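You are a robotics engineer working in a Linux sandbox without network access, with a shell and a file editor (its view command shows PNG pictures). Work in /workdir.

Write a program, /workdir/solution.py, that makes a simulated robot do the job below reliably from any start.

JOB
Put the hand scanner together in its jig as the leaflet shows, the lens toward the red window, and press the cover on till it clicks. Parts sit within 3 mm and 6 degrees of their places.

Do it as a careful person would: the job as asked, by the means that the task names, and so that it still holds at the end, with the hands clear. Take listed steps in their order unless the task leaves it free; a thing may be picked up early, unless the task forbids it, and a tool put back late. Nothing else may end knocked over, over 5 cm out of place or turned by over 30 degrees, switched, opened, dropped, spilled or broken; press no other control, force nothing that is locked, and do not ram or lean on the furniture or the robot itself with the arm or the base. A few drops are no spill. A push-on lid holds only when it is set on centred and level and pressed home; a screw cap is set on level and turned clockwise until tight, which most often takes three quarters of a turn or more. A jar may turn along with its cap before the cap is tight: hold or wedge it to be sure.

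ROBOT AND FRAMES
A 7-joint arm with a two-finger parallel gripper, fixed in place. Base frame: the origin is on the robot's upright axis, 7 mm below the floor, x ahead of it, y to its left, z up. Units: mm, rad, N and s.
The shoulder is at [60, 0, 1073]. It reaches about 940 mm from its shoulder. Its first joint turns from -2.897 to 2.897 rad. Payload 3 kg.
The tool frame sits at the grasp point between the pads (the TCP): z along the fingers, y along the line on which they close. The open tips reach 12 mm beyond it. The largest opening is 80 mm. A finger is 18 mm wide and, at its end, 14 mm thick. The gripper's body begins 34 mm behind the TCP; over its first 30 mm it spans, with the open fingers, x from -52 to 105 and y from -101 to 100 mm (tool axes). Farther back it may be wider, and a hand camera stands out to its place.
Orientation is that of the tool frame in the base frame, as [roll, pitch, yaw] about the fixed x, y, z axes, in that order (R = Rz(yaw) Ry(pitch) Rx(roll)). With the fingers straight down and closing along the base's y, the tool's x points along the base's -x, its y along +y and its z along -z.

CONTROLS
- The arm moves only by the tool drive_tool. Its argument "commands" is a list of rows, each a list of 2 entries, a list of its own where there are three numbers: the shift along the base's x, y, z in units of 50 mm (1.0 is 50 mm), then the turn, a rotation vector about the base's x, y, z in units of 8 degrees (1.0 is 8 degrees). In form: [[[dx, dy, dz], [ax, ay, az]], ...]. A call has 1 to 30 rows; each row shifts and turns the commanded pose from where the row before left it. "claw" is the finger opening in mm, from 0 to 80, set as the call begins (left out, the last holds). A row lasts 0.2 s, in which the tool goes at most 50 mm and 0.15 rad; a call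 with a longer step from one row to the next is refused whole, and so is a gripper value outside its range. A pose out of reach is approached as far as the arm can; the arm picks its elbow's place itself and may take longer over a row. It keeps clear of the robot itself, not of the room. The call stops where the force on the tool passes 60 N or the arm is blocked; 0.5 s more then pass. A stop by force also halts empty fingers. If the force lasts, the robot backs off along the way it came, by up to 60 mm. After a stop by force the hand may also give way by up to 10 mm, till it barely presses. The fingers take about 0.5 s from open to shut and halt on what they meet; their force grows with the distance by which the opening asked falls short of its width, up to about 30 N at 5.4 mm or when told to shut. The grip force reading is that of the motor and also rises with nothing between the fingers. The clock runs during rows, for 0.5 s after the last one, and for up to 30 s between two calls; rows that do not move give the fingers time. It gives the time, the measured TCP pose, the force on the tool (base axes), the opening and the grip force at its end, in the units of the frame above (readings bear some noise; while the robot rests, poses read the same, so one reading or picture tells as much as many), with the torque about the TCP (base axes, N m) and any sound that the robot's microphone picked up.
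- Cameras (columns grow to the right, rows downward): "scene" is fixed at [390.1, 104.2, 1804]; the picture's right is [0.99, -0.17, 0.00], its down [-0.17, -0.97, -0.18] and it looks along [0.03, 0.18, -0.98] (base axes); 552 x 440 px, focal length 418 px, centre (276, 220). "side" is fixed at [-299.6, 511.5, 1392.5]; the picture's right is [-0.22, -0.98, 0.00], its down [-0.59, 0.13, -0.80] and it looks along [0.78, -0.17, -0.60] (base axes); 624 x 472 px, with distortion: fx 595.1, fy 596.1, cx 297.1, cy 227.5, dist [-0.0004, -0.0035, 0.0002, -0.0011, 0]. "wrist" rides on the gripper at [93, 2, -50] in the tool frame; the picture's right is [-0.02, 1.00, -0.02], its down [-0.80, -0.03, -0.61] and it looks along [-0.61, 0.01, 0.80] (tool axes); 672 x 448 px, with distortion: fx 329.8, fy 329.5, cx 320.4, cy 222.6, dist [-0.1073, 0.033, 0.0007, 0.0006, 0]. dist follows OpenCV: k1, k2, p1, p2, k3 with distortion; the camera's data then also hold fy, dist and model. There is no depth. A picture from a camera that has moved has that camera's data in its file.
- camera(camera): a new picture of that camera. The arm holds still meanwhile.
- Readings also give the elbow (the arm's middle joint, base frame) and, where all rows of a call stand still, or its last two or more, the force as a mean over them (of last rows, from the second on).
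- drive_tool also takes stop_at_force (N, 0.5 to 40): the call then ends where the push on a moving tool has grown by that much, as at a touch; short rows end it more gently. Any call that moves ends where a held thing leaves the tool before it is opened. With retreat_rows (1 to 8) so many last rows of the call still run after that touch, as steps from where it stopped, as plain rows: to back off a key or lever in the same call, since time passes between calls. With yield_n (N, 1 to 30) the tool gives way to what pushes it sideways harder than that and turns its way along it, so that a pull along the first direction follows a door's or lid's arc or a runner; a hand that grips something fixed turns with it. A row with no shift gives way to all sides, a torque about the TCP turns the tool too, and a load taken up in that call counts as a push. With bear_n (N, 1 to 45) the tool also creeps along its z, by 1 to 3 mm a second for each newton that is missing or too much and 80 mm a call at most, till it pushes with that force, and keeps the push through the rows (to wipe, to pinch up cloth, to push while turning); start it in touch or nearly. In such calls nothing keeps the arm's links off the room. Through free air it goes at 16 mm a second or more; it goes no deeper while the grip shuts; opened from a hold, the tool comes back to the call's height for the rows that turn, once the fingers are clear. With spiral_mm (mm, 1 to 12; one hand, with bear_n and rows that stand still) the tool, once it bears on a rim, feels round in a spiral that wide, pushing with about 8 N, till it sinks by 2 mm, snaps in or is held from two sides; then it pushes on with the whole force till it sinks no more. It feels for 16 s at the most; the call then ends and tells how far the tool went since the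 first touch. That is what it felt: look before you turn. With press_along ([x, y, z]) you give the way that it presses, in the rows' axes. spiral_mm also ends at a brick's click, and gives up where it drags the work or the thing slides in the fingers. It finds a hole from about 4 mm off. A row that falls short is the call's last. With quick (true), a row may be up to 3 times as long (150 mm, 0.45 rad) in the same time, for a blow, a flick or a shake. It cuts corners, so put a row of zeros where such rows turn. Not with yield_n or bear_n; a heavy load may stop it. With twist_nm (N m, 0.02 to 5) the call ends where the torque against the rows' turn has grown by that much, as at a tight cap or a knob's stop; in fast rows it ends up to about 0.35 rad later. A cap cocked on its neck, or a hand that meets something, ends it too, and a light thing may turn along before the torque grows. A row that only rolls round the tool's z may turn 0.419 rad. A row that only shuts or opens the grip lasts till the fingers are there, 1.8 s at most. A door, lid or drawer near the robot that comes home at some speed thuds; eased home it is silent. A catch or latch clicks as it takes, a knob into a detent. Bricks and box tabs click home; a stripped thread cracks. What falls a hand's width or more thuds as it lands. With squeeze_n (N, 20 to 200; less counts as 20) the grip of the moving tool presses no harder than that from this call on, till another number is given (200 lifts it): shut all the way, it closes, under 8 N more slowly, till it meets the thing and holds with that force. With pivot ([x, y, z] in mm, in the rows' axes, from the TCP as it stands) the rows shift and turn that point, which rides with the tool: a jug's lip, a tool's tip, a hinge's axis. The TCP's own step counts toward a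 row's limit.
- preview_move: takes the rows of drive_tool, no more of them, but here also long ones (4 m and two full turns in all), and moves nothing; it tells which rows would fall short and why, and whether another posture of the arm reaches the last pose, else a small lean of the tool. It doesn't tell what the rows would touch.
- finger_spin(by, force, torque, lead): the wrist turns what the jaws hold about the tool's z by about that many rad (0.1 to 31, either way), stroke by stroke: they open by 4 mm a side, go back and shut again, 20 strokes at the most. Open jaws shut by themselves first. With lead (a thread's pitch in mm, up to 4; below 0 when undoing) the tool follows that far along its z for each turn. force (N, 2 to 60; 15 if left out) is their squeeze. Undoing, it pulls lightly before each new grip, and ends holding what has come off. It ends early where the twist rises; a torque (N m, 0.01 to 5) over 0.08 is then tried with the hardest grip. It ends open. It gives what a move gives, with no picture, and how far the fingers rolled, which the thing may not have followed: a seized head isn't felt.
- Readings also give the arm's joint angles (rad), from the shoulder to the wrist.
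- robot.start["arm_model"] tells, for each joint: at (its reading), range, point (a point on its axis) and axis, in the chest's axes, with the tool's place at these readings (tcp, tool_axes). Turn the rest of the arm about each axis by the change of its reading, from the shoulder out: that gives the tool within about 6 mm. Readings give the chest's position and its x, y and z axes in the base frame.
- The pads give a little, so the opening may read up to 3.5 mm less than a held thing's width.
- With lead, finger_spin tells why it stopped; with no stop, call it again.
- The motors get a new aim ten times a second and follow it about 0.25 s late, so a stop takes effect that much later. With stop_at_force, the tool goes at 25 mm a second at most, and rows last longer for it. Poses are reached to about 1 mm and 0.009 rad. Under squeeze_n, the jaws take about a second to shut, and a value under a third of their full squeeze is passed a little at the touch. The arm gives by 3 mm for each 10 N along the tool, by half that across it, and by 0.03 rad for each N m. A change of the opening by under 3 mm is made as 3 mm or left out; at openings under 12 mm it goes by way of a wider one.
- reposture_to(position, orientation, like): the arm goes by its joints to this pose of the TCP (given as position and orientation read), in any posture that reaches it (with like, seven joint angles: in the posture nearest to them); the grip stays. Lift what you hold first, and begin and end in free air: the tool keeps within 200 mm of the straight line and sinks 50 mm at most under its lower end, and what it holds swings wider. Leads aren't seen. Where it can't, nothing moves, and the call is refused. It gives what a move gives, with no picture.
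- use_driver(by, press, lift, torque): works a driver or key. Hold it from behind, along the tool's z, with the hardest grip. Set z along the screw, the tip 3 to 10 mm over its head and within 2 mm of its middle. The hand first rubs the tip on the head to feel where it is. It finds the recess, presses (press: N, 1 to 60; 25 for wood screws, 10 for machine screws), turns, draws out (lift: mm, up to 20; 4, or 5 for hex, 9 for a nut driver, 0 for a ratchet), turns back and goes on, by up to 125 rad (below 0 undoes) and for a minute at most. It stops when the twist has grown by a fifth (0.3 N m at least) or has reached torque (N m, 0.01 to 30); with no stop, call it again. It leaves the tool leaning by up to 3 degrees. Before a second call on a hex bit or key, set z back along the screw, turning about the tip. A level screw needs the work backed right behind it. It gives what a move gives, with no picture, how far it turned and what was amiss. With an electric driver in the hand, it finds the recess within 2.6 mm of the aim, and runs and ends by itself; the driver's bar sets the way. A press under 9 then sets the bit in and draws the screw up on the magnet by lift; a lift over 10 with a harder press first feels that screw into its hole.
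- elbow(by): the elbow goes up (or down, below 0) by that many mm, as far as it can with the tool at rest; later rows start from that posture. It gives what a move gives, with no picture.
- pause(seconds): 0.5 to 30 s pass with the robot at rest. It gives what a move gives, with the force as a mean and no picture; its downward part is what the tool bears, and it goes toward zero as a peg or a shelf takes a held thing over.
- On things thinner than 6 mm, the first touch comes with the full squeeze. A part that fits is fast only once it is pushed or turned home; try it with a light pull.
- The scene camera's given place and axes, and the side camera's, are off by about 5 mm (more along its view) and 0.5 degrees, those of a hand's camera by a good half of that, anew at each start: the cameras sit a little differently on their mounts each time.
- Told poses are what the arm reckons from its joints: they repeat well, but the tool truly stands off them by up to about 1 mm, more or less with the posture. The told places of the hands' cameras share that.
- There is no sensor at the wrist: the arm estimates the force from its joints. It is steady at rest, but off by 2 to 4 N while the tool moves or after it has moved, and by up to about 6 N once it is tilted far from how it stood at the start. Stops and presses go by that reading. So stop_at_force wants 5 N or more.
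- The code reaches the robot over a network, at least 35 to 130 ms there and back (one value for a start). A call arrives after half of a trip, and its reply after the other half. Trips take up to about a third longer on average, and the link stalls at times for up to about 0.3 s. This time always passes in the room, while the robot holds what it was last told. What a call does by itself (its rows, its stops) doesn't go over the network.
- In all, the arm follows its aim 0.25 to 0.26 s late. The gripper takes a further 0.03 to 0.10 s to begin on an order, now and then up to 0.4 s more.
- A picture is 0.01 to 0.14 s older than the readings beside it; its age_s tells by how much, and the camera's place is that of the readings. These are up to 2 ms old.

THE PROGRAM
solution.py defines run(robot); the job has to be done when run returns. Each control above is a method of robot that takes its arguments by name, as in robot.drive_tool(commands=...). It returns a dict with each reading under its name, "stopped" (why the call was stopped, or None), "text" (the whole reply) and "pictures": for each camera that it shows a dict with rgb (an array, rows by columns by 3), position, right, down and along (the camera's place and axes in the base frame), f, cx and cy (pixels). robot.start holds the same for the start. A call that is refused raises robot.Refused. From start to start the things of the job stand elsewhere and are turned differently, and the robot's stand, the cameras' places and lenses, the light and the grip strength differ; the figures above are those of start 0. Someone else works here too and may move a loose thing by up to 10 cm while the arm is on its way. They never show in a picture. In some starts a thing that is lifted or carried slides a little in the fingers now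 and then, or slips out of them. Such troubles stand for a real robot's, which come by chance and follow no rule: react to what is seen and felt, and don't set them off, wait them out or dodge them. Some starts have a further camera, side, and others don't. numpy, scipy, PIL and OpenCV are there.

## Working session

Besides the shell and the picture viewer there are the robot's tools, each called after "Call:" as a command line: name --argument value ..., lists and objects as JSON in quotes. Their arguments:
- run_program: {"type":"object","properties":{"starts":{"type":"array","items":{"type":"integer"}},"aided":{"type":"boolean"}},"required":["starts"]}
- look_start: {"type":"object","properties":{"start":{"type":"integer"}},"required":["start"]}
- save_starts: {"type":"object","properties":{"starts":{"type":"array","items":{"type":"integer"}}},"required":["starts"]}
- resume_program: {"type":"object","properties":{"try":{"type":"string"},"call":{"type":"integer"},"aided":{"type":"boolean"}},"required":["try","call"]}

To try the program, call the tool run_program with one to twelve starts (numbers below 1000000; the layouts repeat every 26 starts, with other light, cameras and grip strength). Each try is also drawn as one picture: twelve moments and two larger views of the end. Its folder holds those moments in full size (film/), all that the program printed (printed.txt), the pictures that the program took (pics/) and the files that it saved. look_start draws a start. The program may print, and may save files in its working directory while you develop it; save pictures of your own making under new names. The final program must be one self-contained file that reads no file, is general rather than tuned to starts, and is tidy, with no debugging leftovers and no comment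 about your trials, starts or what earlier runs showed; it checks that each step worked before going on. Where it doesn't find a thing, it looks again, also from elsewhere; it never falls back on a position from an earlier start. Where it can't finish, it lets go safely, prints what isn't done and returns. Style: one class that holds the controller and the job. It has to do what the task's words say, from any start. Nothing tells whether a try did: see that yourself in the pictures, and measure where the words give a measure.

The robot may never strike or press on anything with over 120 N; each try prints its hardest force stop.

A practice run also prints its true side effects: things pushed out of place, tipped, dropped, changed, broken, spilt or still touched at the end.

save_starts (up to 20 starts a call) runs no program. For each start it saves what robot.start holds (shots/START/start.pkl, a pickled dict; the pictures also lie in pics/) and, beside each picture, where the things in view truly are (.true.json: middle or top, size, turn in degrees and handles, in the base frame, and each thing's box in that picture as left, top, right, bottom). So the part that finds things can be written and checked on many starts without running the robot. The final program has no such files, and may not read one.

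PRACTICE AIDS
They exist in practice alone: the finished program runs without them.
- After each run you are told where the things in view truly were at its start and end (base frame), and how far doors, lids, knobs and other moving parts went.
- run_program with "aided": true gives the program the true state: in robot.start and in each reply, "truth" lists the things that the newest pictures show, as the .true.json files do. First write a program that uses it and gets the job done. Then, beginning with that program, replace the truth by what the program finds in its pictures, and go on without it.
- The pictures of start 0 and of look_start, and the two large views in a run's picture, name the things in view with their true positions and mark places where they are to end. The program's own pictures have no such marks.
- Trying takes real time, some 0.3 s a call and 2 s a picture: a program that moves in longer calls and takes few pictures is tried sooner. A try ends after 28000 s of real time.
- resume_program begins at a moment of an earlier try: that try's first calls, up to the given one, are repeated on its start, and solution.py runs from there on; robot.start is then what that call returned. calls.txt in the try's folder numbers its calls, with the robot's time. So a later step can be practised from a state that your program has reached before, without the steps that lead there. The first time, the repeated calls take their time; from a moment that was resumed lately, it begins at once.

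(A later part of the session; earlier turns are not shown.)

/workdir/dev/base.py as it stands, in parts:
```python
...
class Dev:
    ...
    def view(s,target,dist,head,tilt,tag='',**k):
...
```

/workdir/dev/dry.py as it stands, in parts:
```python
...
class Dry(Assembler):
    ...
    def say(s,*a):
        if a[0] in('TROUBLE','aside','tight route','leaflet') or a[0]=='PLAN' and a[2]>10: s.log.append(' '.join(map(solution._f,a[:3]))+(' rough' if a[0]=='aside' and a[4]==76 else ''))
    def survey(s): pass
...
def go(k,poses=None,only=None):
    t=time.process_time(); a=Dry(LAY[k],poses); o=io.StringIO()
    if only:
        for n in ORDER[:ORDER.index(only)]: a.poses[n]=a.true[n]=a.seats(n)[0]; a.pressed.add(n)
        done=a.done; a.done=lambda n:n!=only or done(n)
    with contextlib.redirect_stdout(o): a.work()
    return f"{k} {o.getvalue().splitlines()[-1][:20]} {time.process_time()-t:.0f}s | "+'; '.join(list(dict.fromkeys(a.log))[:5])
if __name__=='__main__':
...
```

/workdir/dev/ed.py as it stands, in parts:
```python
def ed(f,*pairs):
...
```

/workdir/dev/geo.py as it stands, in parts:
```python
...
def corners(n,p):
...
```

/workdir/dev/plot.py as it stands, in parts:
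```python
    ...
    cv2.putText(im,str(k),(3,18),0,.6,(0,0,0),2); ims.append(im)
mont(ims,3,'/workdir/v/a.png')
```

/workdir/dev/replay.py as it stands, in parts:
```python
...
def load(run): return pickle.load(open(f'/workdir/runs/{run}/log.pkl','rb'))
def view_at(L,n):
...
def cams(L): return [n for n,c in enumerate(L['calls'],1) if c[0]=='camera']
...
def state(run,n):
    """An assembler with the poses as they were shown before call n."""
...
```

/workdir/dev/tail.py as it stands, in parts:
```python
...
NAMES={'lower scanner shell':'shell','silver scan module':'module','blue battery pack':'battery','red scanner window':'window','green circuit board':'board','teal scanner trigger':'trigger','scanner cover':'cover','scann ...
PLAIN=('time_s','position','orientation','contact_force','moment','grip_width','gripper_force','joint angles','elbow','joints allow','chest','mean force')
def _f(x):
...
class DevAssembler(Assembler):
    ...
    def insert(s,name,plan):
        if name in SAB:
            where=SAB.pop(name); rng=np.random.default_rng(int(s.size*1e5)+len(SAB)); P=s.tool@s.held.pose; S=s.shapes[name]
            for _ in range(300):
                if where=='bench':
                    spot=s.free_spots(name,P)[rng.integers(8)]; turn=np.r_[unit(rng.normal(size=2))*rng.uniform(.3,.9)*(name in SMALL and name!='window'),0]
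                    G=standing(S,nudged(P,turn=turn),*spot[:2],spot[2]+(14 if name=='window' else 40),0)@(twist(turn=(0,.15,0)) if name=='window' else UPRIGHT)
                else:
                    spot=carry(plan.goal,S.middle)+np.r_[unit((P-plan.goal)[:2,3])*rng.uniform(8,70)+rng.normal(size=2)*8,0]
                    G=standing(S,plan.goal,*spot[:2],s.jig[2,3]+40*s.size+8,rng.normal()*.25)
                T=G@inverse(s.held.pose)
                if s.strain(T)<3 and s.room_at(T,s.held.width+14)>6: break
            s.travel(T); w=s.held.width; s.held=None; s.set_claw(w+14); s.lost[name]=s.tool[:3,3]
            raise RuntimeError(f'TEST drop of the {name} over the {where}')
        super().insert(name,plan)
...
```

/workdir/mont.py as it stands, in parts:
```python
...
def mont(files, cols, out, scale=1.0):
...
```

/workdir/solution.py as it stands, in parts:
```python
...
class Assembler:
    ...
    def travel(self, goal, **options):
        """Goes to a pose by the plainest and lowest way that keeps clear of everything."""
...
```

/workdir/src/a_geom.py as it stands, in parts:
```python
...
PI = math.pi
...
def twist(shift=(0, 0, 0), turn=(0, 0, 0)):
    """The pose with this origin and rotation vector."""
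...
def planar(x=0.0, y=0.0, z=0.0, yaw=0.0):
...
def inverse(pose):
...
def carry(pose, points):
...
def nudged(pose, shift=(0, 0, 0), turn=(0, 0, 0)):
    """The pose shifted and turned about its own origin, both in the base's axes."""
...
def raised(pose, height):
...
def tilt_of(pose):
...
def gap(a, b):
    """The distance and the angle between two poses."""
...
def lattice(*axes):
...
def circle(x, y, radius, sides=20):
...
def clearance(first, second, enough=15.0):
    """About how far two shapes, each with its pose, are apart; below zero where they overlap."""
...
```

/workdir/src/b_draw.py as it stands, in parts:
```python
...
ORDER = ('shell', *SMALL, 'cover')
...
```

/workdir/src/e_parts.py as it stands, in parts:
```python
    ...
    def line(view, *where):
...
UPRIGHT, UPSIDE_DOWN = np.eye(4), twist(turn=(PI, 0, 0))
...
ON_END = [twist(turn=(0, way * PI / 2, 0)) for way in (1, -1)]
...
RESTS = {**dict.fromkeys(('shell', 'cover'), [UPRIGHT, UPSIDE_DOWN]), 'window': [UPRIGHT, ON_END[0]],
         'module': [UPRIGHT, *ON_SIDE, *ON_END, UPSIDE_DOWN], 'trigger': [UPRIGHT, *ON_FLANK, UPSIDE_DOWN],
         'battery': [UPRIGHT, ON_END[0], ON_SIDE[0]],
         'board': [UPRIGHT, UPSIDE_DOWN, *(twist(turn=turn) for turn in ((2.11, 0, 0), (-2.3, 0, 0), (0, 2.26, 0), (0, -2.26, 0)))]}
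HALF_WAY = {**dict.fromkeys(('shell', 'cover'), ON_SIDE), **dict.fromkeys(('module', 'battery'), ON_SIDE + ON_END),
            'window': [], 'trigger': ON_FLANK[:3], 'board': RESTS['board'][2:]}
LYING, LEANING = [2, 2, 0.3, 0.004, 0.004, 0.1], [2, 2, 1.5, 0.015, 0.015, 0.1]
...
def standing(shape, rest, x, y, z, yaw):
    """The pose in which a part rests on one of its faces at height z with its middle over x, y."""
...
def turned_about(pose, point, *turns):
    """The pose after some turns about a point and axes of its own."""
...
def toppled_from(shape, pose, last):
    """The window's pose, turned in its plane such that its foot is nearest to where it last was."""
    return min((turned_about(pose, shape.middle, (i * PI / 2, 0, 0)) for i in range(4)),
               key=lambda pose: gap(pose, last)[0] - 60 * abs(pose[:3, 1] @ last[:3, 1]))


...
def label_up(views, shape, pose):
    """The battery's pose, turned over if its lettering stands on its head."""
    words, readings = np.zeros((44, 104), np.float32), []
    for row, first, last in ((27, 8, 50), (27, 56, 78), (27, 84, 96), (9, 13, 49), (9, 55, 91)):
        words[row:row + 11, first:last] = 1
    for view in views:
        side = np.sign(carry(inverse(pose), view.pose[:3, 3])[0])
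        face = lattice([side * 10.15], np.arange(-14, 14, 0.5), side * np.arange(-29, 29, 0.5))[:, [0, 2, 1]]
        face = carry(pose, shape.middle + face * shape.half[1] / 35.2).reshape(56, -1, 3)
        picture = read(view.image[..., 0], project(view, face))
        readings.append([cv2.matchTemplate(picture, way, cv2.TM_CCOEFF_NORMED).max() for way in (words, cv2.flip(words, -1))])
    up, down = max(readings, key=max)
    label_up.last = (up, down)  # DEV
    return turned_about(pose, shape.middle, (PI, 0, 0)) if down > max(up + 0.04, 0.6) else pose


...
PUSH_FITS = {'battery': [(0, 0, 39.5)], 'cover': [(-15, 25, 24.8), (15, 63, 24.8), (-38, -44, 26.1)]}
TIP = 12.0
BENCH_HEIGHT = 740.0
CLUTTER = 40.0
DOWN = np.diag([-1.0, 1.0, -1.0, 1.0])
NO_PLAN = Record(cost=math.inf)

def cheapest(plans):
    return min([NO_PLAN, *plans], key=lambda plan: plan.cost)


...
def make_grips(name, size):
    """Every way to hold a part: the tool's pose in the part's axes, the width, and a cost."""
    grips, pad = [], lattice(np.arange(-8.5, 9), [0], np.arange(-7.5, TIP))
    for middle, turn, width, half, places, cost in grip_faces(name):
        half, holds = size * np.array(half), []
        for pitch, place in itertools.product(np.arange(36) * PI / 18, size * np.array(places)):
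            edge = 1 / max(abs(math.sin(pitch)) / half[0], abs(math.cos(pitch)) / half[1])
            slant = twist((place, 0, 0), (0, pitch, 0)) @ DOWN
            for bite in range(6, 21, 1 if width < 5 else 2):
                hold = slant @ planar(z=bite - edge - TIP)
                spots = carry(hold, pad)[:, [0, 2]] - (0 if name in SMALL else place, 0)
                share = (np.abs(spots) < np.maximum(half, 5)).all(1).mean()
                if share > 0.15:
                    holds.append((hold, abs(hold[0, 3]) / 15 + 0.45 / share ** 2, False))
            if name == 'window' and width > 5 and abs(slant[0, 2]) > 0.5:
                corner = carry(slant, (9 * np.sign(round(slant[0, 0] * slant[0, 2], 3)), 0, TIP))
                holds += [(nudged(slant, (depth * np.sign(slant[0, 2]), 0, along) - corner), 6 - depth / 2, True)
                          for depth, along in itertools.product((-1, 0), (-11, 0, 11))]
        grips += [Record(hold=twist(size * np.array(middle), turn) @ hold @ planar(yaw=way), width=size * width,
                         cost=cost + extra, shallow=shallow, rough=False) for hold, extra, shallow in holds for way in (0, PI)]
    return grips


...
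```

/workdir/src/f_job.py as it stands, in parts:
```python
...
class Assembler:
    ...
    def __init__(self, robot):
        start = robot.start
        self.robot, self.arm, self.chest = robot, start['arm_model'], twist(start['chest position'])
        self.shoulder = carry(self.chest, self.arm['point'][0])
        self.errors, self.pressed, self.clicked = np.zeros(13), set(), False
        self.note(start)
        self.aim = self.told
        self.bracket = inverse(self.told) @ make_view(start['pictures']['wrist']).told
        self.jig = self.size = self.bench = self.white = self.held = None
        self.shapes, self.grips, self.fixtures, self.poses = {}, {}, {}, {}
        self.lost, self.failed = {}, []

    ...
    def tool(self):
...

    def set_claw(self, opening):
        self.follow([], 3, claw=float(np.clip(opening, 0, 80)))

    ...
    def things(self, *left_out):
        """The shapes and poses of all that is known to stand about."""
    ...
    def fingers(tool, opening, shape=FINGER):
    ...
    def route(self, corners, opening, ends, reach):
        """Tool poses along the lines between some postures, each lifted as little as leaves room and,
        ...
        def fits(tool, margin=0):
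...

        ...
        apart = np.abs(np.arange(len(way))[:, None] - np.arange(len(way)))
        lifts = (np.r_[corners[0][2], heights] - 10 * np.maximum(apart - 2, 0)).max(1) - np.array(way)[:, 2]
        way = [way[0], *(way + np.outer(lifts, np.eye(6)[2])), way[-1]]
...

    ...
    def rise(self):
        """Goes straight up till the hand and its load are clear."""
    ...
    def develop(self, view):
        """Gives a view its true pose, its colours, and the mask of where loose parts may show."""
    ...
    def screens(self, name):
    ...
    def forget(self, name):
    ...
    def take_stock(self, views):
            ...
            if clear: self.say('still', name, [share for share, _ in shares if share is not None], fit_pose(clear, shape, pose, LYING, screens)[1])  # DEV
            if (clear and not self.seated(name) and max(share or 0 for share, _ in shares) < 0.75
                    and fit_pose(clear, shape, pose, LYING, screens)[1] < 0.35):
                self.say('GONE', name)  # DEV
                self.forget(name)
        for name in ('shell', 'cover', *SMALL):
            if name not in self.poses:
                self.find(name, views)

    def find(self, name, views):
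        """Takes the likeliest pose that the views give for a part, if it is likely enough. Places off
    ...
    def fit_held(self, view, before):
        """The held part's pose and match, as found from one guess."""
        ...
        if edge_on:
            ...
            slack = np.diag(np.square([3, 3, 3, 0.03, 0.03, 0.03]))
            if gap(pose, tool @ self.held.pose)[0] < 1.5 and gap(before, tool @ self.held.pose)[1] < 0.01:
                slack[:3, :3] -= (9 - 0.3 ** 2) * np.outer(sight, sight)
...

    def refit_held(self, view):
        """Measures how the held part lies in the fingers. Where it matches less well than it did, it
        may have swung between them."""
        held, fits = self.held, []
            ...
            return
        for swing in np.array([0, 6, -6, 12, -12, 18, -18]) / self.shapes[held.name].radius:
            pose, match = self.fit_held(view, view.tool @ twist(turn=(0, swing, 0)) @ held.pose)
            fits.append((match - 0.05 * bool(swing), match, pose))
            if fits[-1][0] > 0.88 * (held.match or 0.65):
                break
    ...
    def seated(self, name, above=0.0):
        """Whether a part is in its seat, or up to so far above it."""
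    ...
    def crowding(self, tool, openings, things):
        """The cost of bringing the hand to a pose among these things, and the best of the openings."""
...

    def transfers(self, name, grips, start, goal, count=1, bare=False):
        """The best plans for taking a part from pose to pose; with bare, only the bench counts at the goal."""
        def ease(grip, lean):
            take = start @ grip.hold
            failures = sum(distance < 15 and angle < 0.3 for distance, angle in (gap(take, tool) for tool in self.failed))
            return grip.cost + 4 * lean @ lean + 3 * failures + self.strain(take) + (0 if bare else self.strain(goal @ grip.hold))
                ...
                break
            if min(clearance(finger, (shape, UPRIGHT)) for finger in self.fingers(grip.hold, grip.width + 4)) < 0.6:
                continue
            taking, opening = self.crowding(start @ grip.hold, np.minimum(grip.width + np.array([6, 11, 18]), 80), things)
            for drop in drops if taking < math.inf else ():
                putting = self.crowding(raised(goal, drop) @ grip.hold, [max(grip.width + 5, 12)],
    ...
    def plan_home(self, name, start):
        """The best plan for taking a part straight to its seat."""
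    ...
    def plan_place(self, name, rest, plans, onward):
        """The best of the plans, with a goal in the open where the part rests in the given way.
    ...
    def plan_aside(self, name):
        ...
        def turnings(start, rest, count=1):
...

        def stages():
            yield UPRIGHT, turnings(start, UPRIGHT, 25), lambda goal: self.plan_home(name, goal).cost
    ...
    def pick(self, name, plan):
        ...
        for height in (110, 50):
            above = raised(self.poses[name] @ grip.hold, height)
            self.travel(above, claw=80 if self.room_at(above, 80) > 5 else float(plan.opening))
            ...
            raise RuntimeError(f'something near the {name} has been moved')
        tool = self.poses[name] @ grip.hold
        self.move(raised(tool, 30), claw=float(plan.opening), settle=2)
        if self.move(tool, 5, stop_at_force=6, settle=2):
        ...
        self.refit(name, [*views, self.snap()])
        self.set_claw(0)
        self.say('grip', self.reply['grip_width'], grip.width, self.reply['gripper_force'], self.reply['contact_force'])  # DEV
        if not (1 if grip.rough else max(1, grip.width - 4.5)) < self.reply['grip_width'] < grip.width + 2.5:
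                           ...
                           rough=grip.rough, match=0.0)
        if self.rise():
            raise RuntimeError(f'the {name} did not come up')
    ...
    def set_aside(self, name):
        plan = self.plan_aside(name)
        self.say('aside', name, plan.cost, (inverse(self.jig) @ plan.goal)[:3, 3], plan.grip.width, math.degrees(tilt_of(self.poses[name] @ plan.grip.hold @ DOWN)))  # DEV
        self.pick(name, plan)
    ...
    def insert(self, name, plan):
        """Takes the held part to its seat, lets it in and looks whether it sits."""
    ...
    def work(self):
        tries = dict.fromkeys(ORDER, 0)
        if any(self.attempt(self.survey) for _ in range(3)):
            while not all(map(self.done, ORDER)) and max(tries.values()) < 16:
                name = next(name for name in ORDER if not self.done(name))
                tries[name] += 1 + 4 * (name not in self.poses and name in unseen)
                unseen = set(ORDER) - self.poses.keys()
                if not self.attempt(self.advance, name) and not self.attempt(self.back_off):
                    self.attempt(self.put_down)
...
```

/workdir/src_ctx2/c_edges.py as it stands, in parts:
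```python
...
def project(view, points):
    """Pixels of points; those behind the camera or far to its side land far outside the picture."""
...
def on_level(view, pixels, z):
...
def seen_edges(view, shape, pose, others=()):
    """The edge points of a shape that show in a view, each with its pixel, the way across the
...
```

```bash
cd /workdir; cat > /tmp/e7.py <<'E'
import sys; sys.path.insert(0,'dev')
from ed import ed
ed('e_parts.py',
'''turned in its plane such that its foot is nearest to where it last was."""''','''turned in its plane such that its foot is down, or else nearest to where it was."""''',
"key=lambda pose: gap(pose, last)[0] - 60","key=lambda pose: 100 * tilt_of(pose) + gap(pose, last)[0] - 60",
'''    words, readings = np.zeros''','''    pose = turned_about(pose, shape.middle, (PI * (pose[2, 2] < 0), 0, 0))
    words, readings = np.zeros''')
ed('f_job.py',
'''                tries[name] += 1 + 4 * (name not in self.poses and name in unseen)
                unseen = set(ORDER) - self.poses.keys()
''','''                self.tries[name] += 1
''',
"        tries = dict.fromkeys(ORDER, 0)\n","",
"max(tries.values())","max(self.tries.values())",
"self.lost, self.failed = {}, []","self.lost, self.failed, self.tries = {}, [], dict.fromkeys(ORDER, 0)",
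'''        if name not in self.poses:
            raise RuntimeError(f'the {name} is nowhere''','''        if name not in self.poses:
            self.tries[name] += 4
            raise RuntimeError(f'the {name} is nowhere''')
E
python3 /tmp/e7.py; sed -i 's/s.held=None; s.set_claw(w+14); s.lost\[name\]=s.tool\[:3,3\]/s.held=None; s.set_claw(w+14); s.lost[name]=G/' dev/tail.py; ./build.sh; cd dev; cat > fnd.py <<'E'
# fnd.py RUN:part:n[,n2..] ... : find offline on recorded views (n alone: the 3 views up to n; n+: 6); overlay in v/a.png
from replay import *
from mont import mont
import time
ims=[]
for arg in sys.argv[1:]:
    run,name,ns=arg.split(':'); k=6 if '+' in ns else 3; ns=list(map(int,ns.strip('+').split(','))); a,L=state(run.replace('_','_start'),ns[-1])
    a.poses={**L['first'],**a.poses}; last=a.poses.pop(name)
    for o,p in list(a.poses.items()):
        t=a.robot.truth.get(o)
        if t and np.linalg.norm(carry(p,a.shapes[o].middle)-t['centre'])>8: del a.poses[o]
    if len(ns)==1: ns=[n for n in cams(L) if n<=ns[0]][-k:]
    views=[a.develop(view_at(L,n)) for n in ns]; v=views[0]
    a.lost={name:nudged(last,on_level(v,v.lens[:2,2],a.jig[2,3]+15)[0]-carry(last,a.shapes[name].middle))}
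    a.say=lambda *x:print('  ',*map(solution._f,x[2:]),f'{time.process_time()-t:.0f}s'); print(arg); t=time.process_time(); a.find(name,views)
    for v in views[-3:]:
        P=a.poses.get(name); c=project(v,a.robot.truth[name]['centre'] if name in a.robot.truth else carry(P if P is not None else a.lost[name],a.shapes[name].middle)); r=int(a.shapes[name].radius*1.4+28); z=260/(2*r)
        im=cv2.warpAffine((255*(v.rgb[:,:,::-1]/255.)**.6).astype(np.uint8),np.array([[z,0,(r-c[0])*z],[0,z,(r-c[1])*z]]),(260,260),flags=cv2.INTER_CUBIC)
        for q in (seen_edges(v,a.shapes[name],P,a.screens(name)).pixels-c+r)*z if P is not None else (): cv2.circle(im,tuple(np.round(q*8).astype(int).tolist()),3,(0,0,255),-1,cv2.LINE_AA,3)
        ims.append(im)
mont(ims,6 if len(ims)>3 else 3,'/workdir/v/a.png')
E
export OMP_NUM_THREADS=1 OPENBLAS_NUM_THREADS=1; python3 fnd.py 020_1:shell:61 020_1:battery:296 019_11:module:68 020_1:trigger:491 020_1:module:113 020_1:shell:43
```

```text
1862 solution.py
020_1:shell:61
   0.46 0 [true [-2.2 0.8 -5.0] -1.4 4] 0.98 4s
   0.66 1 [true [-0.3 -0.1 -0.7] 0.2 4] 3.83 11s
020_1:battery:296
   0.79 0 [true [-0.6 0.5 0.6] -179.9 90] 90.03 2s
   0.79 1 [true [-0.6 0.5 0.6] -179.9 90] 90.03 5s
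019_11:module:68
   -0.28 0 [true [-220.5 179.7 16.7] 6.4 90] 0.29 0s
   0.68 1 [true [0.1 -0.1 -0.3] 1.0 90] 89.35 4s
   0.68 2 [true [0.1 -0.1 -0.3] 1.0 90] 89.35 9s
020_1:trigger:491
   0.79 0 [true [0.0 0.8 -0.3] 83.7 90] 90.55 2s
   0.79 1 [true [0.0 0.8 -0.3] 83.7 90] 90.55 5s
020_1:module:113
   0.77 0 [true [-0.1 0.7 -0.8] -0.4 0] 0.39 5s
   0.77 1 [true [-0.1 0.7 -0.8] -0.4 0] 0.39 9s
   0.77 2 [true [-0.1 0.7 -0.8] -0.4 0] 0.39 14s
020_1:shell:43
   0.71 0 [true [-0.1 0.7 -0.5] 0.4 0] 0.13 4s
   0.71 1 [true [-0.1 0.7 -0.5] 0.4 0] 0.13 12s
```

```bash
cd /workdir; cd dev; export OMP_NUM_THREADS=1 OPENBLAS_NUM_THREADS=1; timeout 560 python3 dry.py 5 7; cd ..; echo "SAB.update(dict.fromkeys(ORDER,'shell'))" >> solution.py
```

```text
5 Done: the scanner is 8s | 
7 Done: the scanner is 9s | aside board 24.22
```

Call:
run_program --starts '[3,4]' --aided true

```text
start 3: the program ran to its end; ended at 295 s after 127 calls; force stops 0; side effects: scan module is still touched; picture: runs/021_start3/film.png
truly, at the start (base frame, mm): lower scanner shell middle [654.0, 342.0, 755.0], turned 100.0 degrees; silver scan module middle [769.0, 206.0, 758.0], turned 46.0 degrees; blue battery pack middle [438.0, 768.0, 758.0], turned -63.0 degrees; red scanner window middle [661.0, 211.0, 763.0], turned 50.0 degrees; green circuit board middle [762.0, 140.0, 748.0], turned 148.0 degrees; teal scanner trigger middle [266.0, 676.0, 752.0], turned 131.0 degrees; scanner cover middle [348.0, 575.0, 752.0], turned -109.0 degrees; button tin middle [654.0, -108.0, 750.0], turned 9.0 degrees
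truly, at the end (base frame, mm): lower scanner shell middle [513.0, 467.0, 763.0], turned -46.0 degrees; silver scan module middle [671.0, 328.0, 775.0], turned 132.0 degrees; blue battery pack middle [438.0, 768.0, 758.0], turned -63.0 degrees; red scanner window middle [661.0, 211.0, 763.0], turned 50.0 degrees; green circuit board middle [762.0, 140.0, 748.0], turned 148.0 degrees; teal scanner trigger middle [266.0, 676.0, 752.0], turned 131.0 degrees; scanner cover middle [348.0, 575.0, 752.0], turned -109.0 degrees; scanner leaflet middle [654.0, 582.0, 892.0], turned -47.0 degrees; shoelace pack middle [816.0, -10.0, 749.0], turned 41.0 degrees; button tin middle [654.0, -108.0, 750.0], turned 9.0 degrees; brown order box inner wall middle [817.0, -87.0, 741.0], turned to -0.0 degrees (shut 90.0, open 0.0)
truly, parts that move: brown order box inner wall turns from 90 (shut) to 0 (open) degrees: -0 at the start, -0 to -0 on the way, -0 at the end; brown order box wall top turns from 90 (shut) to 0 (open) degrees: -0 at the start, -0 to -0 on the way, -0 at the end; brown order box front wall turns from 90 (shut) to 0 (open) degrees: -0 at the start, -0 to -0 on the way, -0 at the end; light switch rocker turns from -7 (shut) to 7 (open) degrees: 7 at the start, 7 to 7 on the way, 7 at the end; brown order box left front ear turns from 90 (shut) to 0 (open) degrees: -0 at the start, -0 to -0 on the way, -0 at the end; brown order box left side turns from 90 (shut) to 0 (open) degrees: 0 at the start, 0 to 0 on the way, 0 at the end; brown order box right front ear turns from 90 (shut) to 0 (open) degrees: -0 at the start, -0 to -0 on the way, -0 at the end
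Trouble: TEST drop of the shell over the shell.
Trouble: TEST drop of the module over the shell.
Trouble: the module slipped out of the fingers.
Trouble: the module does not lie in the fingers as it should.
[Record(cost=0, grip=grip, start=pose)], lambda goal: gap(goal, pose)[1])
  File "solution.py", line 1527, in plan_place
    goal, after = (standing(shape, way, *spot[:2], self.floor(spot), yaw) for way in (plans[0].goal, rest))
                                                                                      ^^^^^^^^^^^^^
AttributeError: 'types.SimpleNamespace' object has no attribute 'goal'

start 4: the program ran to its end; ended at 590 s after 242 calls; force stops 2, the hardest at 74 N; side effects: scan window is still touched; picture: runs/021_start4/film.png
truly, at the start (base frame, mm): lower scanner shell middle [367.0, 605.0, 761.0], turned 44.0 degrees; silver scan module middle [384.0, 784.0, 764.0], turned -169.0 degrees; blue battery pack middle [780.0, 298.0, 764.0], turned 1.0 degrees; red scanner window middle [586.0, 174.0, 769.0], turned 50.0 degrees; green circuit board middle [694.0, 231.0, 755.0], turned -92.0 degrees; teal scanner trigger middle [302.0, 756.0, 759.0], turned 97.0 degrees; scanner cover middle [530.0, 289.0, 758.0], turned -64.0 degrees; button tin middle [579.0, -99.0, 757.0], turned 1.0 degrees; shoelace pack middle [698.0, 7.0, 757.0], turned -3.0 degrees; brown order box inner wall middle [690.0, -139.0, 749.0], turned to -0.0 degrees (shut 90.0, open 0.0)
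truly, at the end (base frame, mm): lower scanner shell middle [385.0, 593.0, 761.0], turned -72.0 degrees; silver scan module middle [512.0, 445.0, 771.0], turned 151.0 degrees; blue battery pack middle [780.0, 298.0, 764.0], turned 1.0 degrees; red scanner window middle [414.0, 589.0, 795.0], turned -149.0 degrees; green circuit board middle [694.0, 231.0, 755.0], turned -92.0 degrees; teal scanner trigger middle [302.0, 756.0, 759.0], turned 97.0 degrees; scanner cover middle [530.0, 289.0, 758.0], turned -64.0 degrees; scanner leaflet middle [620.0, 545.0, 897.0], turned -53.0 degrees; steel roller middle [113.0, 867.0, 772.0], turned -143.0 degrees; steel roller middle [61.0, 828.0, 772.0], turned 37.0 degrees
truly, parts that move: brown order box inner wall turns from 90 (shut) to 0 (open) degrees: -0 at the start, -0 to -0 on the way, -0 at the end; brown order box front wall turns from 90 (shut) to 0 (open) degrees: -0 at the start, -0 to -0 on the way, -0 at the end; brown order box right front ear turns from 90 (shut) to 0 (open) degrees: -0 at the start, -0 to -0 on the way, -0 at the end; brown order box wall top turns from 90 (shut) to 0 (open) degrees: -0 at the start, -0 to -0 on the way, -0 at the end; brown order box left front ear turns from 90 (shut) to 0 (open) degrees: -0 at the start, -0 to -0 on the way, -0 at the end; light switch rocker turns from -7 (shut) to 7 (open) degrees: 7 at the start, 7 to 7 on the way, 7 at the end
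Trouble: TEST drop of the shell over the shell.
Trouble: TEST drop of the module over the shell.
Trouble: TEST drop of the window over the shell.
Trouble: the fingers did not close on the window.
Trouble: the window is not where it was.
Trouble: the arm did not get where it was sent (stopped in row 3: the force on the tool passed its limit at 60 N (the readings are from after the stop); the commanded pose is now the measured one).
[Record(cost=0, grip=grip, start=pose)], lambda goal: gap(goal, pose)[1])
  File "solution.py", line 1527, in plan_place
    goal, after = (standing(shape, way, *spot[:2], self.floor(spot), yaw) for way in (plans[0].goal, rest))
                                                                                      ^^^^^^^^^^^^^
AttributeError: 'types.SimpleNamespace' object has no attribute 'goal'
```

```bash
cd /workdir; sed -i 's/\[Record(cost=0, grip=grip, start=pose)\]/[Record(cost=0, grip=grip, start=pose, goal=pose)]/' src/f_job.py; grep -v still runs/021_start3/say.txt | awk '$1>80' | grep -v "^ \|^Trace" | cut -c1-130 | head -32;  grep -v still runs/021_start4/say.txt | awk '$1>150' | grep -v "^ \|^Trace"| cut -c1-130
```

```text
81 grip 37.70 38.59 63.60 [0.0 -0.8 0.7]
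83 held module 0.75 1 [0.5 2.2 0.2] [-0.3 -0.1 -0.4]
86 TROUBLE TEST drop of the module over the shell
93 found module -0.13 0 [true [-152.5 161.5 10.7] -125.1 180] 0.53
93 found module 0.58 1 [true [0.3 -0.4 -0.5] -30.2 180] 179.04
93 found module 0.58 2 [true [0.3 -0.4 -0.5] -30.2 180] 179.04
93 aside module 37.36 [191.9 21.6 13.2] 38.59 50.93
95 refit module 0.82 0.00 [-0.0 -0.1 -0.2] 179.05 spill 0.00
97 refit module 0.87 0.00 [-0.1 -0.4 -2.5] 178.65 spill 0.00
100 refit module 0.83 0.00 [-0.1 -0.0 0.6] 178.08 spill 0.00
101 grip 37.60 38.59 64.30 [0.5 0.1 0.6]
103 held module 0.84 1 [0.5 -0.1 0.3] [0.4 -0.8 0.4]
105   !! stopped in row 4: the held thing left the tool; the commanded pose is now the measured one
105 TROUBLE the module slipped out of the fingers
112 found module -0.32 0 [true [-149.3 212.9 14.9] 52.7 90] 0.57
112 found module 0.72 1 [true [-0.5 -0.5 -0.5] -0.6 90] 89.80
112 found module 0.72 2 [true [-0.5 -0.5 -0.5] -0.6 90] 89.80
112 aside module 8.24 [212.6 37.1 13.2] 38.59 0.61
114 refit module 0.83 0.77 [-0.1 -0.1 -0.2] 89.90 spill 0.00
116 refit module 0.76 0.77 [-0.1 -0.0 0.1] 90.21 spill 0.00
119 refit module 0.74 0.74 [0.4 -0.0 0.5] 90.08 spill 0.00
120 grip 38.90 38.59 63.90 [1.1 0.8 1.9]
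122 held module 0.81 1 [0.3 -0.1 0.7] [0.0 0.9 -0.4]
125 held module 0.42 7 [0.5 -1.7 -2.2] [-2.3 -22.6 -0.5]
125 TROUBLE the module does not lie in the fingers as it should
127 Traceback (most recent call last):
AttributeError: 'types.SimpleNamespace' object has no attribute 'goal'
127 cpu 116.67
152 refit window 0.88 0.93 [-0.6 -0.6 0.7] 0.03 spill 0.00
154 refit window 0.89 0.96 [0.2 0.3 -0.3] 0.17 spill 0.00
157 refit window 0.84 0.90 [0.1 0.1 -0.1] 0.19 spill 0.00
158 grip 1.60 2.60 57.90 [2.1 2.3 0.6]
160 held window 0.89 1 [0.0 0.4 -0.8] [0.5 0.0 -0.4]
162 TROUBLE TEST drop of the window over the shell
169 found window 0.41 0 [true [5.3 1.3 -7.6] 49.5 75] 88.92
169 found window 0.48 1 [true [-2.9 2.6 -4.8] 106.6 75] 106.77
176 found window 0.51 0 [true [-1.0 1.0 -5.1] -37.1 75] 88.29
176 found window 0.81 1 [true [-0.3 0.1 0.1] 123.0 75] 109.84
176 aside window 28.59 [-124.1 62.2 7.6] 76 18.49
178 refit window 0.88 0.99 [-0.0 -0.3 -0.0] 74.77 spill 0.00
180 refit window 0.86 0.99 [-0.1 0.1 0.2] 74.77 spill 0.00
182 refit window 0.72 0.98 [-0.1 0.0 0.2] 74.51 spill 0.00
186 refit window 0.78 0.98 [0.1 0.0 -0.0] 74.32 spill 0.00
187   !! stops so far: 1, the hardest at 74 N / stopped in row 1: the force on the tool passed its limit at 74 N (the readings are
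187 grip 22.50 76 0.00 [1.4 1.1 -0.1]
188   !! stops so far: 1, the hardest at 74 N
190   !! stops so far: 1, the hardest at 74 N
192   !! stops so far: 1, the hardest at 74 N
193   !! stops so far: 1, the hardest at 74 N
194   !! stops so far: 1, the hardest at 74 N
194 aimed [-15.1 -6.3 4.5] [1.0 -1.2 0.1]
195   !! stops so far: 1, the hardest at 74 N
195 lowered [-15.5 -6.9 4.5] True [1.1 1.0 4.7]
196   !! stops so far: 1, the hardest at 74 N
197   !! stops so far: 1, the hardest at 74 N
198   !! stops so far: 1, the hardest at 74 N
200   !! stops so far: 1, the hardest at 74 N
202   !! stops so far: 1, the hardest at 74 N
203 found window 0.67 0 [true [-1.6 0.5 0.9] -180.0 90] 89.49
203 found window 0.67 1 [true [-1.6 0.5 0.9] -180.0 90] 89.49
203 aside window 35.62 [-135.2 66.7 2.1] 76 29.49
204   !! stops so far: 1, the hardest at 74 N
205 refit window 0.76 0.95 [0.3 -0.8 -0.2] 90.27 spill 0.00
206   !! stops so far: 1, the hardest at 74 N
207 refit window 0.90 0.99 [1.4 -0.1 -1.5] 90.25 spill 0.00
208   !! stops so far: 1, the hardest at 74 N
209 refit window 0.90 0.96 [0.0 0.0 -0.1] 90.18 spill 0.00
210   !! stops so far: 1, the hardest at 74 N
211   !! stops so far: 1, the hardest at 74 N
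212   !! stops so far: 1, the hardest at 74 N
213 refit window 0.79 0.91 [-0.0 -0.1 -0.0] 89.88 spill 0.00
214   !! stops so far: 1, the hardest at 74 N
214 grip 0.00 76 44.80 [4.0 2.0 6.4]
215   !! stops so far: 1, the hardest at 74 N
215 TROUBLE the fingers did not close on the window
216   !! stops so far: 1, the hardest at 74 N
216 aside window 41.33 [-135.0 66.7 1.8] 76 29.99
217   !! stops so far: 1, the hardest at 74 N
218 refit window 0.30 0.71 [-4.0 -4.0 -0.1] 89.88 spill 0.00
218 TROUBLE the window is not where it was
219   !! stops so far: 1, the hardest at 74 N
220   !! stops so far: 1, the hardest at 74 N
222   !! stops so far: 1, the hardest at 74 N
224   !! stops so far: 1, the hardest at 74 N
225 found window 0.87 0 [true [0.1 -0.1 -0.6] -140.2 90] 89.60
225 aside window 32.90 [-135.2 66.7 2.2] 76 9.62
226   !! stops so far: 1, the hardest at 74 N
227 refit window 0.74 0.97 [-0.3 0.1 0.0] 90.36 spill 0.00
228   !! stops so far: 1, the hardest at 74 N
229 refit window 0.86 0.99 [0.3 0.2 -0.4] 90.10 spill 0.00
230   !! stops so far: 1, the hardest at 74 N
231 refit window 0.83 0.98 [-0.0 -0.0 0.1] 90.27 spill 0.00
232   !! stops so far: 1, the hardest at 74 N
233   !! stops so far: 1, the hardest at 74 N
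234   !! stops so far: 1, the hardest at 74 N
235 refit window 0.90 0.87 [-0.1 -0.1 -0.1] 90.22 spill 0.00
236   !! stops so far: 1, the hardest at 74 N
236 grip 33.90 76 58.20 [3.7 1.3 1.9]
237   !! stops so far: 1, the hardest at 74 N
239   !! stops so far: 1, the hardest at 74 N
240   !! stops so far: 2, the hardest at 74 N / stopped in row 3: the force on the tool passed its limit at 60 N (the readings are
240 TROUBLE the arm did not get where it was sent (stopped in row 3: the force on the tool passed its limit at 60 N (the readings 
241   !! stops so far: 2, the hardest at 74 N
242   !! stops so far: 2, the hardest at 74 N
242 Traceback (most recent call last):
AttributeError: 'types.SimpleNamespace' object has no attribute 'goal'
242 cpu 209.25
```

```bash
cd /workdir; sed -i "s/'chest','mean force')/'chest','mean force','stops so far')/" dev/tail.py; python3 - <<'E'
import sys; sys.path.insert(0,'dev')
from replay import *
from mont import mont
ims=[]
for run,ns in (('021_start4',(169,186,189,193,203,235,238)),('021_start3',(122,125))):
    L=load(run)
    for n in ns:
        n=[m for m in cams(L) if m<=n][-1]; v=view_at(L,n); im=(255*(v.rgb[:,:,::-1]/255.)**.6).astype(np.uint8).copy(); cv2.putText(im,str(n),(5,20),0,.7,(0,0,255),2); ims.append(im)
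        for x in L['shown']:
            if x[0]==n:
                for q in x[3]: im[int(q[1]+.5),int(q[0]+.5)]=(0,255,0)
        if run[-1]=='3': print(v.truth['module'],carry(inverse(v.tool),v.truth['module']['centre']),math.degrees(tilt_of(v.tool@DOWN)))
mont(ims,3,'/workdir/v/a.png',.75)
E
```

```text
{'name': 'silver scan module', 'centre': [724.0, 272.0, 765.0], 'size': [39.0, 26.0, 36.0], 'yaw': -100.0, 'tilt': 90, 'foot_top_z': [752.0, 778.0]} [-6.5 -0.5  3.2] 0.41783613852583307
{'name': 'silver scan module', 'centre': [672.0, 329.0, 753.0], 'size': [39.0, 26.0, 36.0], 'yaw': 132.0, 'tilt': 91, 'foot_top_z': [740.0, 766.0]} [-6.4  0.2 16. ] 1.0105409432857728
```

View /workdir/v/a.png

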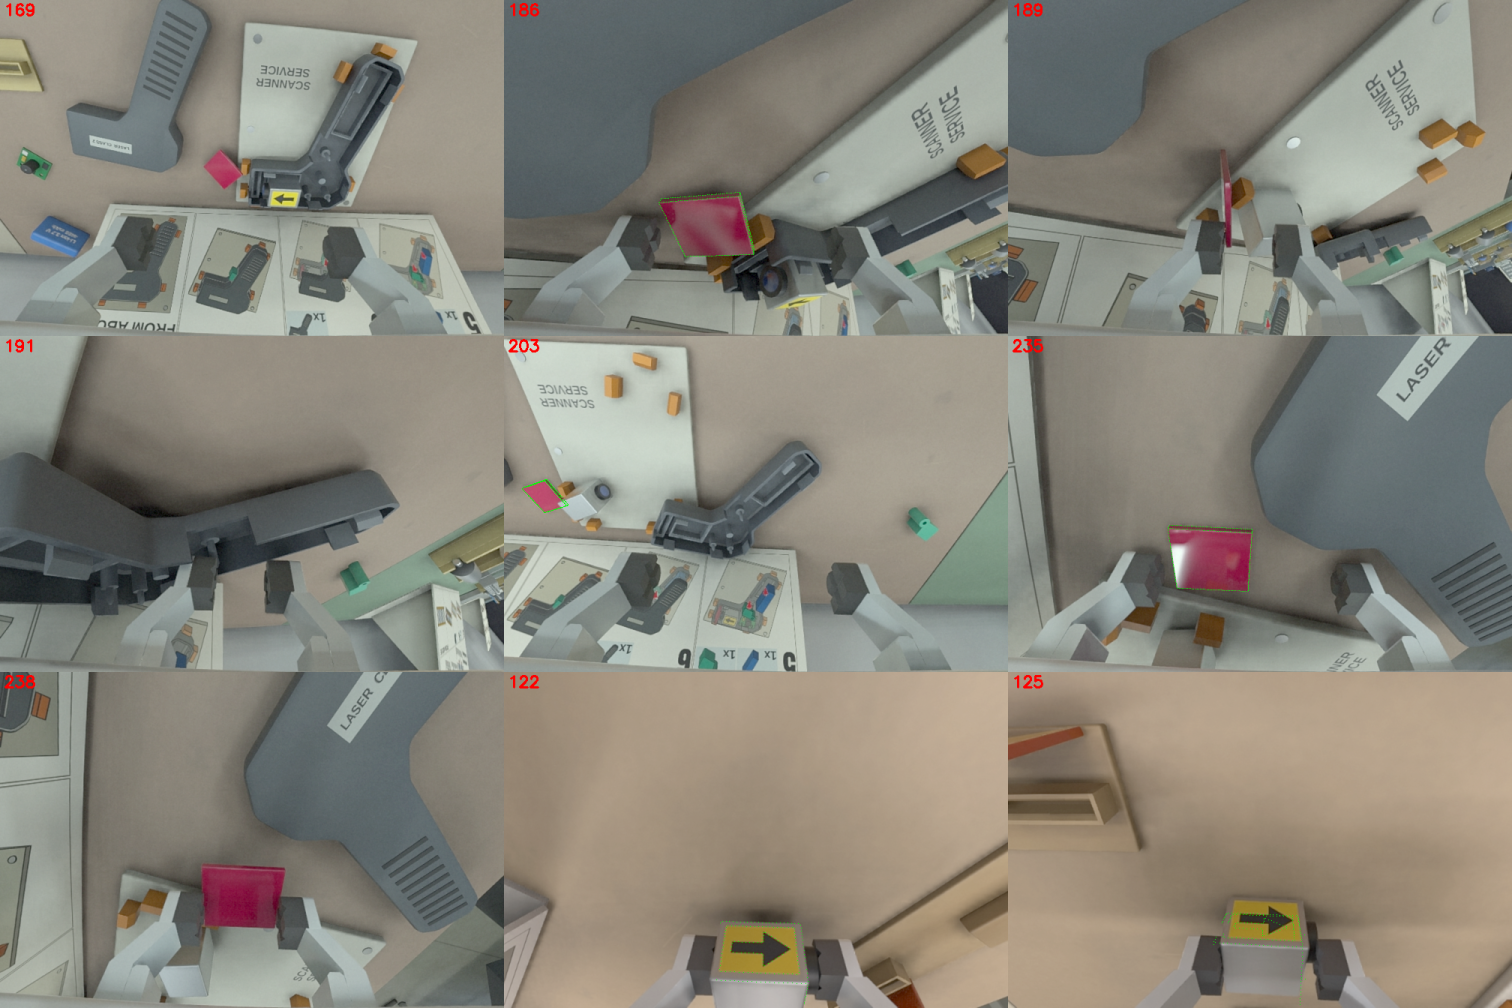

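```bash
cd /workdir; cat > /tmp/e8.py <<'E'
import sys; sys.path.insert(0,'dev')
from ed import ed
ed('e_parts.py',
"'window': [], 'trigger'","'window': ON_END, 'trigger'",
("        grips += [Record(hold=",None),
'''        for (hold, extra, shallow), way in itertools.product(holds, (0, PI)):
            hold = twist(size * np.array(middle), turn) @ hold @ planar(yaw=way)
            grips.append(Record(approach=hold, hold=hold, span=size * width, width=size * width,
                                cost=cost + extra, shallow=shallow, rough=False))
    return grips


def rough_grips(shape, grips, pose):
    """The grips, approached askew and off centre with the fingers wider open, which then push a part
    that lies in this pose into line."""
    rough = []
    for grip in (grip for grip in grips if tilt_of(pose @ grip.hold @ DOWN) < 1):
        for skew, shift in lattice(np.linspace(-0.75, 0.75, 7), np.linspace(-1, 1, 5)):
            approach = inverse(pose) @ nudged(pose @ grip.hold, turn=(0, 0, skew)) @ planar(y=shift * (35 - grip.width / 2))
            span = min(76, 2 * np.abs(carry(inverse(approach), shape.corners)[:, 1]).max())
            rough.append(changed(grip, approach=approach, span=span, cost=grip.cost + 6 * abs(skew) + 3 * abs(shift), rough=True))
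    return rough
''',
'''def cheapest(''','''def changed(record, **fields):
    return Record(**{**vars(record), **fields})


def cheapest(''')
ed('f_job.py',
'''        lifts = (np.r_[corners[0][2], heights] - 10''','''        heights = np.add(heights, min(SAG, math.dist(corners[0][:2], corners[-1][:2]) / 3) if self.held else 0)
        lifts = (np.r_[corners[0][2], heights] - 10''',
"    def set_claw(self, opening):\n        self.follow","    def set_claw(self, opening):\n        return self.follow",
"            if (clear and not self.seated(name) and max(share or 0 for share, _ in shares) < 0.75\n","            if (clear and (name == 'shell' or not self.seated(name)) and max(share or 0 for share, _ in shares) < 0.75\n",
'''may have swung between them."""''','''may have slid or swung between them."""''',
("        for swing in np.array","            if fits[-1][0]"),
'''        for swing, slide in itertools.product((0, 6, -6, 12, -12, 18, -18), (0, 12)):
            guess = view.tool @ twist(turn=(0, swing / self.shapes[held.name].radius, 0)) @ held.pose
            pose, match = self.fit_held(view, raised(guess, -slide))
            fits.append((match - 0.05 * bool(fits), match, pose))
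''',
"if gap(pose, tool @ self.held.pose)[0] < 1.5 and gap(before, tool @ self.held.pose)[1] < 0.01:","if gap(pose, before)[0] < 1.5 and np.allclose(before, tool @ self.held.pose):",
'''            take = start @ grip.hold
            failures''','''            take = start @ grip.approach
            failures''',
("            if min(clearance(finger, (shape, UPRIGHT))","            for drop in drops"),
'''            take = start @ grip.approach
            if min(clearance(finger, (shape, start)) for finger in self.fingers(take, grip.span + 4)) < 0.6:
                continue
            taking, opening = self.crowding(take, np.minimum(grip.span + np.array([6, 11, 18]), 80), things)
            if taking == math.inf or grip.rough and not self.closes_freely(name, grip, take):
                continue
''',
"for drop in drops if taking < math.inf else ():","for drop in drops:",
'''    def transfers(self''','''    def closes_freely(self, name, grip, tool):
        """Whether the fingers meet nothing else as they push a part into line."""
        swept = [finger for opening in np.arange(grip.width + 2, grip.span, 12) for finger in self.fingers(tool, opening)]
        swept.append((self.shapes[name], raised(tool @ inverse(grip.hold), 3)))
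        return all(clearance(a, b, 3) > 0.5 for a in swept for b in self.things(name, 'left', 'right'))

    def transfers(self''',
("        def stages():","        self.forget(name)\n        raise RuntimeError(f'there is no way"),
'''        def onward(rests):
            return lambda goal: (self.plan_home(name, goal) if tilt_of(goal) < 0.5 else
                                 cheapest(plan for rest in rests for plan in turnings(goal, rest))).cost

        def stages():
            yield UPRIGHT, turnings(start, UPRIGHT, 25), onward([])
            halves = [(rest, turnings(start, rest, 25), onward([UPRIGHT])) for rest in HALF_WAY[name] if tilt_of(start) > 0.5]
            yield from sorted(halves, key=lambda stage: cheapest(stage[1]).cost)
            rest = max(RESTS[name] + HALF_WAY[name], key=lambda rest: rest[2, :3] @ start[2, :3])
            grips, goal = rough_grips(shape, self.grips[name], start), standing(shape, rest, *self.jig[:3, 3], 0)
            yield rest, self.transfers(name, grips, start, goal, 25, True), onward([UPRIGHT, *HALF_WAY[name]])

        shape, start = self.shapes[name], self.poses[name]
        for stage in stages():
            plan = self.plan_place(name, *stage)
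            if plan is not NO_PLAN:
                return plan
''',
"above = raised(self.poses[name] @ grip.hold, height)","above = raised(self.poses[name] @ grip.approach, height)",
"        tool = self.poses[name] @ grip.hold\n","        tool = self.poses[name] @ grip.approach\n",
("        self.set_claw(0)\n        self.say('grip'","        if self.rise():"),
'''        blocked = self.set_claw(0)
        self.say('grip', self.reply['grip_width'], grip.width, self.reply['gripper_force'], self.reply['contact_force'])  # DEV
        if blocked or not max(1, grip.width - 4.5) < self.reply['grip_width'] < grip.span + 2.5:
            self.failed.append(tool)
            self.set_claw(plan.opening)
            self.forget(name)
            raise RuntimeError(f'the fingers did not close on the {name}')
        pose = inverse(self.tool) @ self.poses.pop(name)
        self.held = Record(name=name, pose=inverse(grip.hold) if grip.rough else pose, rough=grip.rough, match=0.0,
                           width=max(grip.width, self.reply['grip_width']))
''',
"plan.grip.width, math.degrees(tilt_of(self.poses[name] @ plan.grip.hold @ DOWN)))  # DEV","plan.grip.width, plan.grip.rough, math.degrees(tilt_of(self.poses[name] @ plan.grip.hold @ DOWN)), math.degrees(tilt_of(plan.goal)))  # DEV")
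ed('e_parts.py',"TIP = 12.0\n","TIP = 12.0\nSAG = 10.0\n")
E
python3 /tmp/e8.py; sed -i "s/a\[0\]=='aside' and a\[4\]==76/a[0]=='aside' and a[5]/" dev/dry.py; ./build.sh; cd dev; cat mklay.py; export OMP_NUM_THREADS=1 OPENBLAS_NUM_THREADS=1; python3 mklay.py; timeout 560 python3 dry.py 1 2 3 4 8 11 23 17
```

```text
1885 solution.py
from replay import *
import glob
out={}
for r in sorted(glob.glob('/workdir/runs/01[4-9]_start*')+glob.glob('/workdir/runs/02*_start*')):
    k=int(r.split('start')[1])
    if k in out or k>25: continue
    L=load(os.path.basename(r))
    if not L.get('first'): continue
    S=dict(L['start']); S['pictures']={'wrist':S['pictures']['wrist']}
    out[k]=dict(start=S,**{n:L[n] for n in ('jig','size','fixtures','bench','first')})
pickle.dump(out,open('/workdir/dev/layouts.pkl','wb')); print(sorted(out))
[1, 2, 3, 4, 5, 6, 7, 8, 9, 10, 11, 12, 13, 14, 15, 16, 17, 18, 19, 20, 21, 22, 23, 24, 25]
1 Done: the scanner is 11s | aside board 6.67
2 Done: the scanner is 9s | 
3 Done: the scanner is 10s | PLAN board 12.07
4 Done: the scanner is 11s | aside module 12.33; PLAN trigger 10.54
8 Done: the scanner is 14s | aside module 11.18 rough
11 Done: the scanner is 24s | aside board 6.89; aside battery 10.39 rough
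23 Done: the scanner is 21s | aside board 15.44 rough
17 Done: the scanner is 18s | aside trigger 8.36; aside module 5.74; aside board 9.31
```

```bash
cd /workdir/dev; export OMP_NUM_THREADS=1 OPENBLAS_NUM_THREADS=1; cat > dry3.py <<'E'
# dry run with a forced failure while each part is held
from dry import *
seen=set(); ins=Dry.insert
def insert(s,name,plan):
    if name not in seen: seen.add(name); s.travel(raised(plan.goal,25)@inverse(s.held.pose)); raise RuntimeError('x')
    ins(s,name,plan)
Dry.insert=insert; print(go(int(sys.argv[1])))
E
python3 dry3.py 2; cd ..; echo "SAB.update(dict.fromkeys(ORDER,'shell'))" >> solution.py
```

```text
2 Done: the scanner is 15s | TROUBLE x
```

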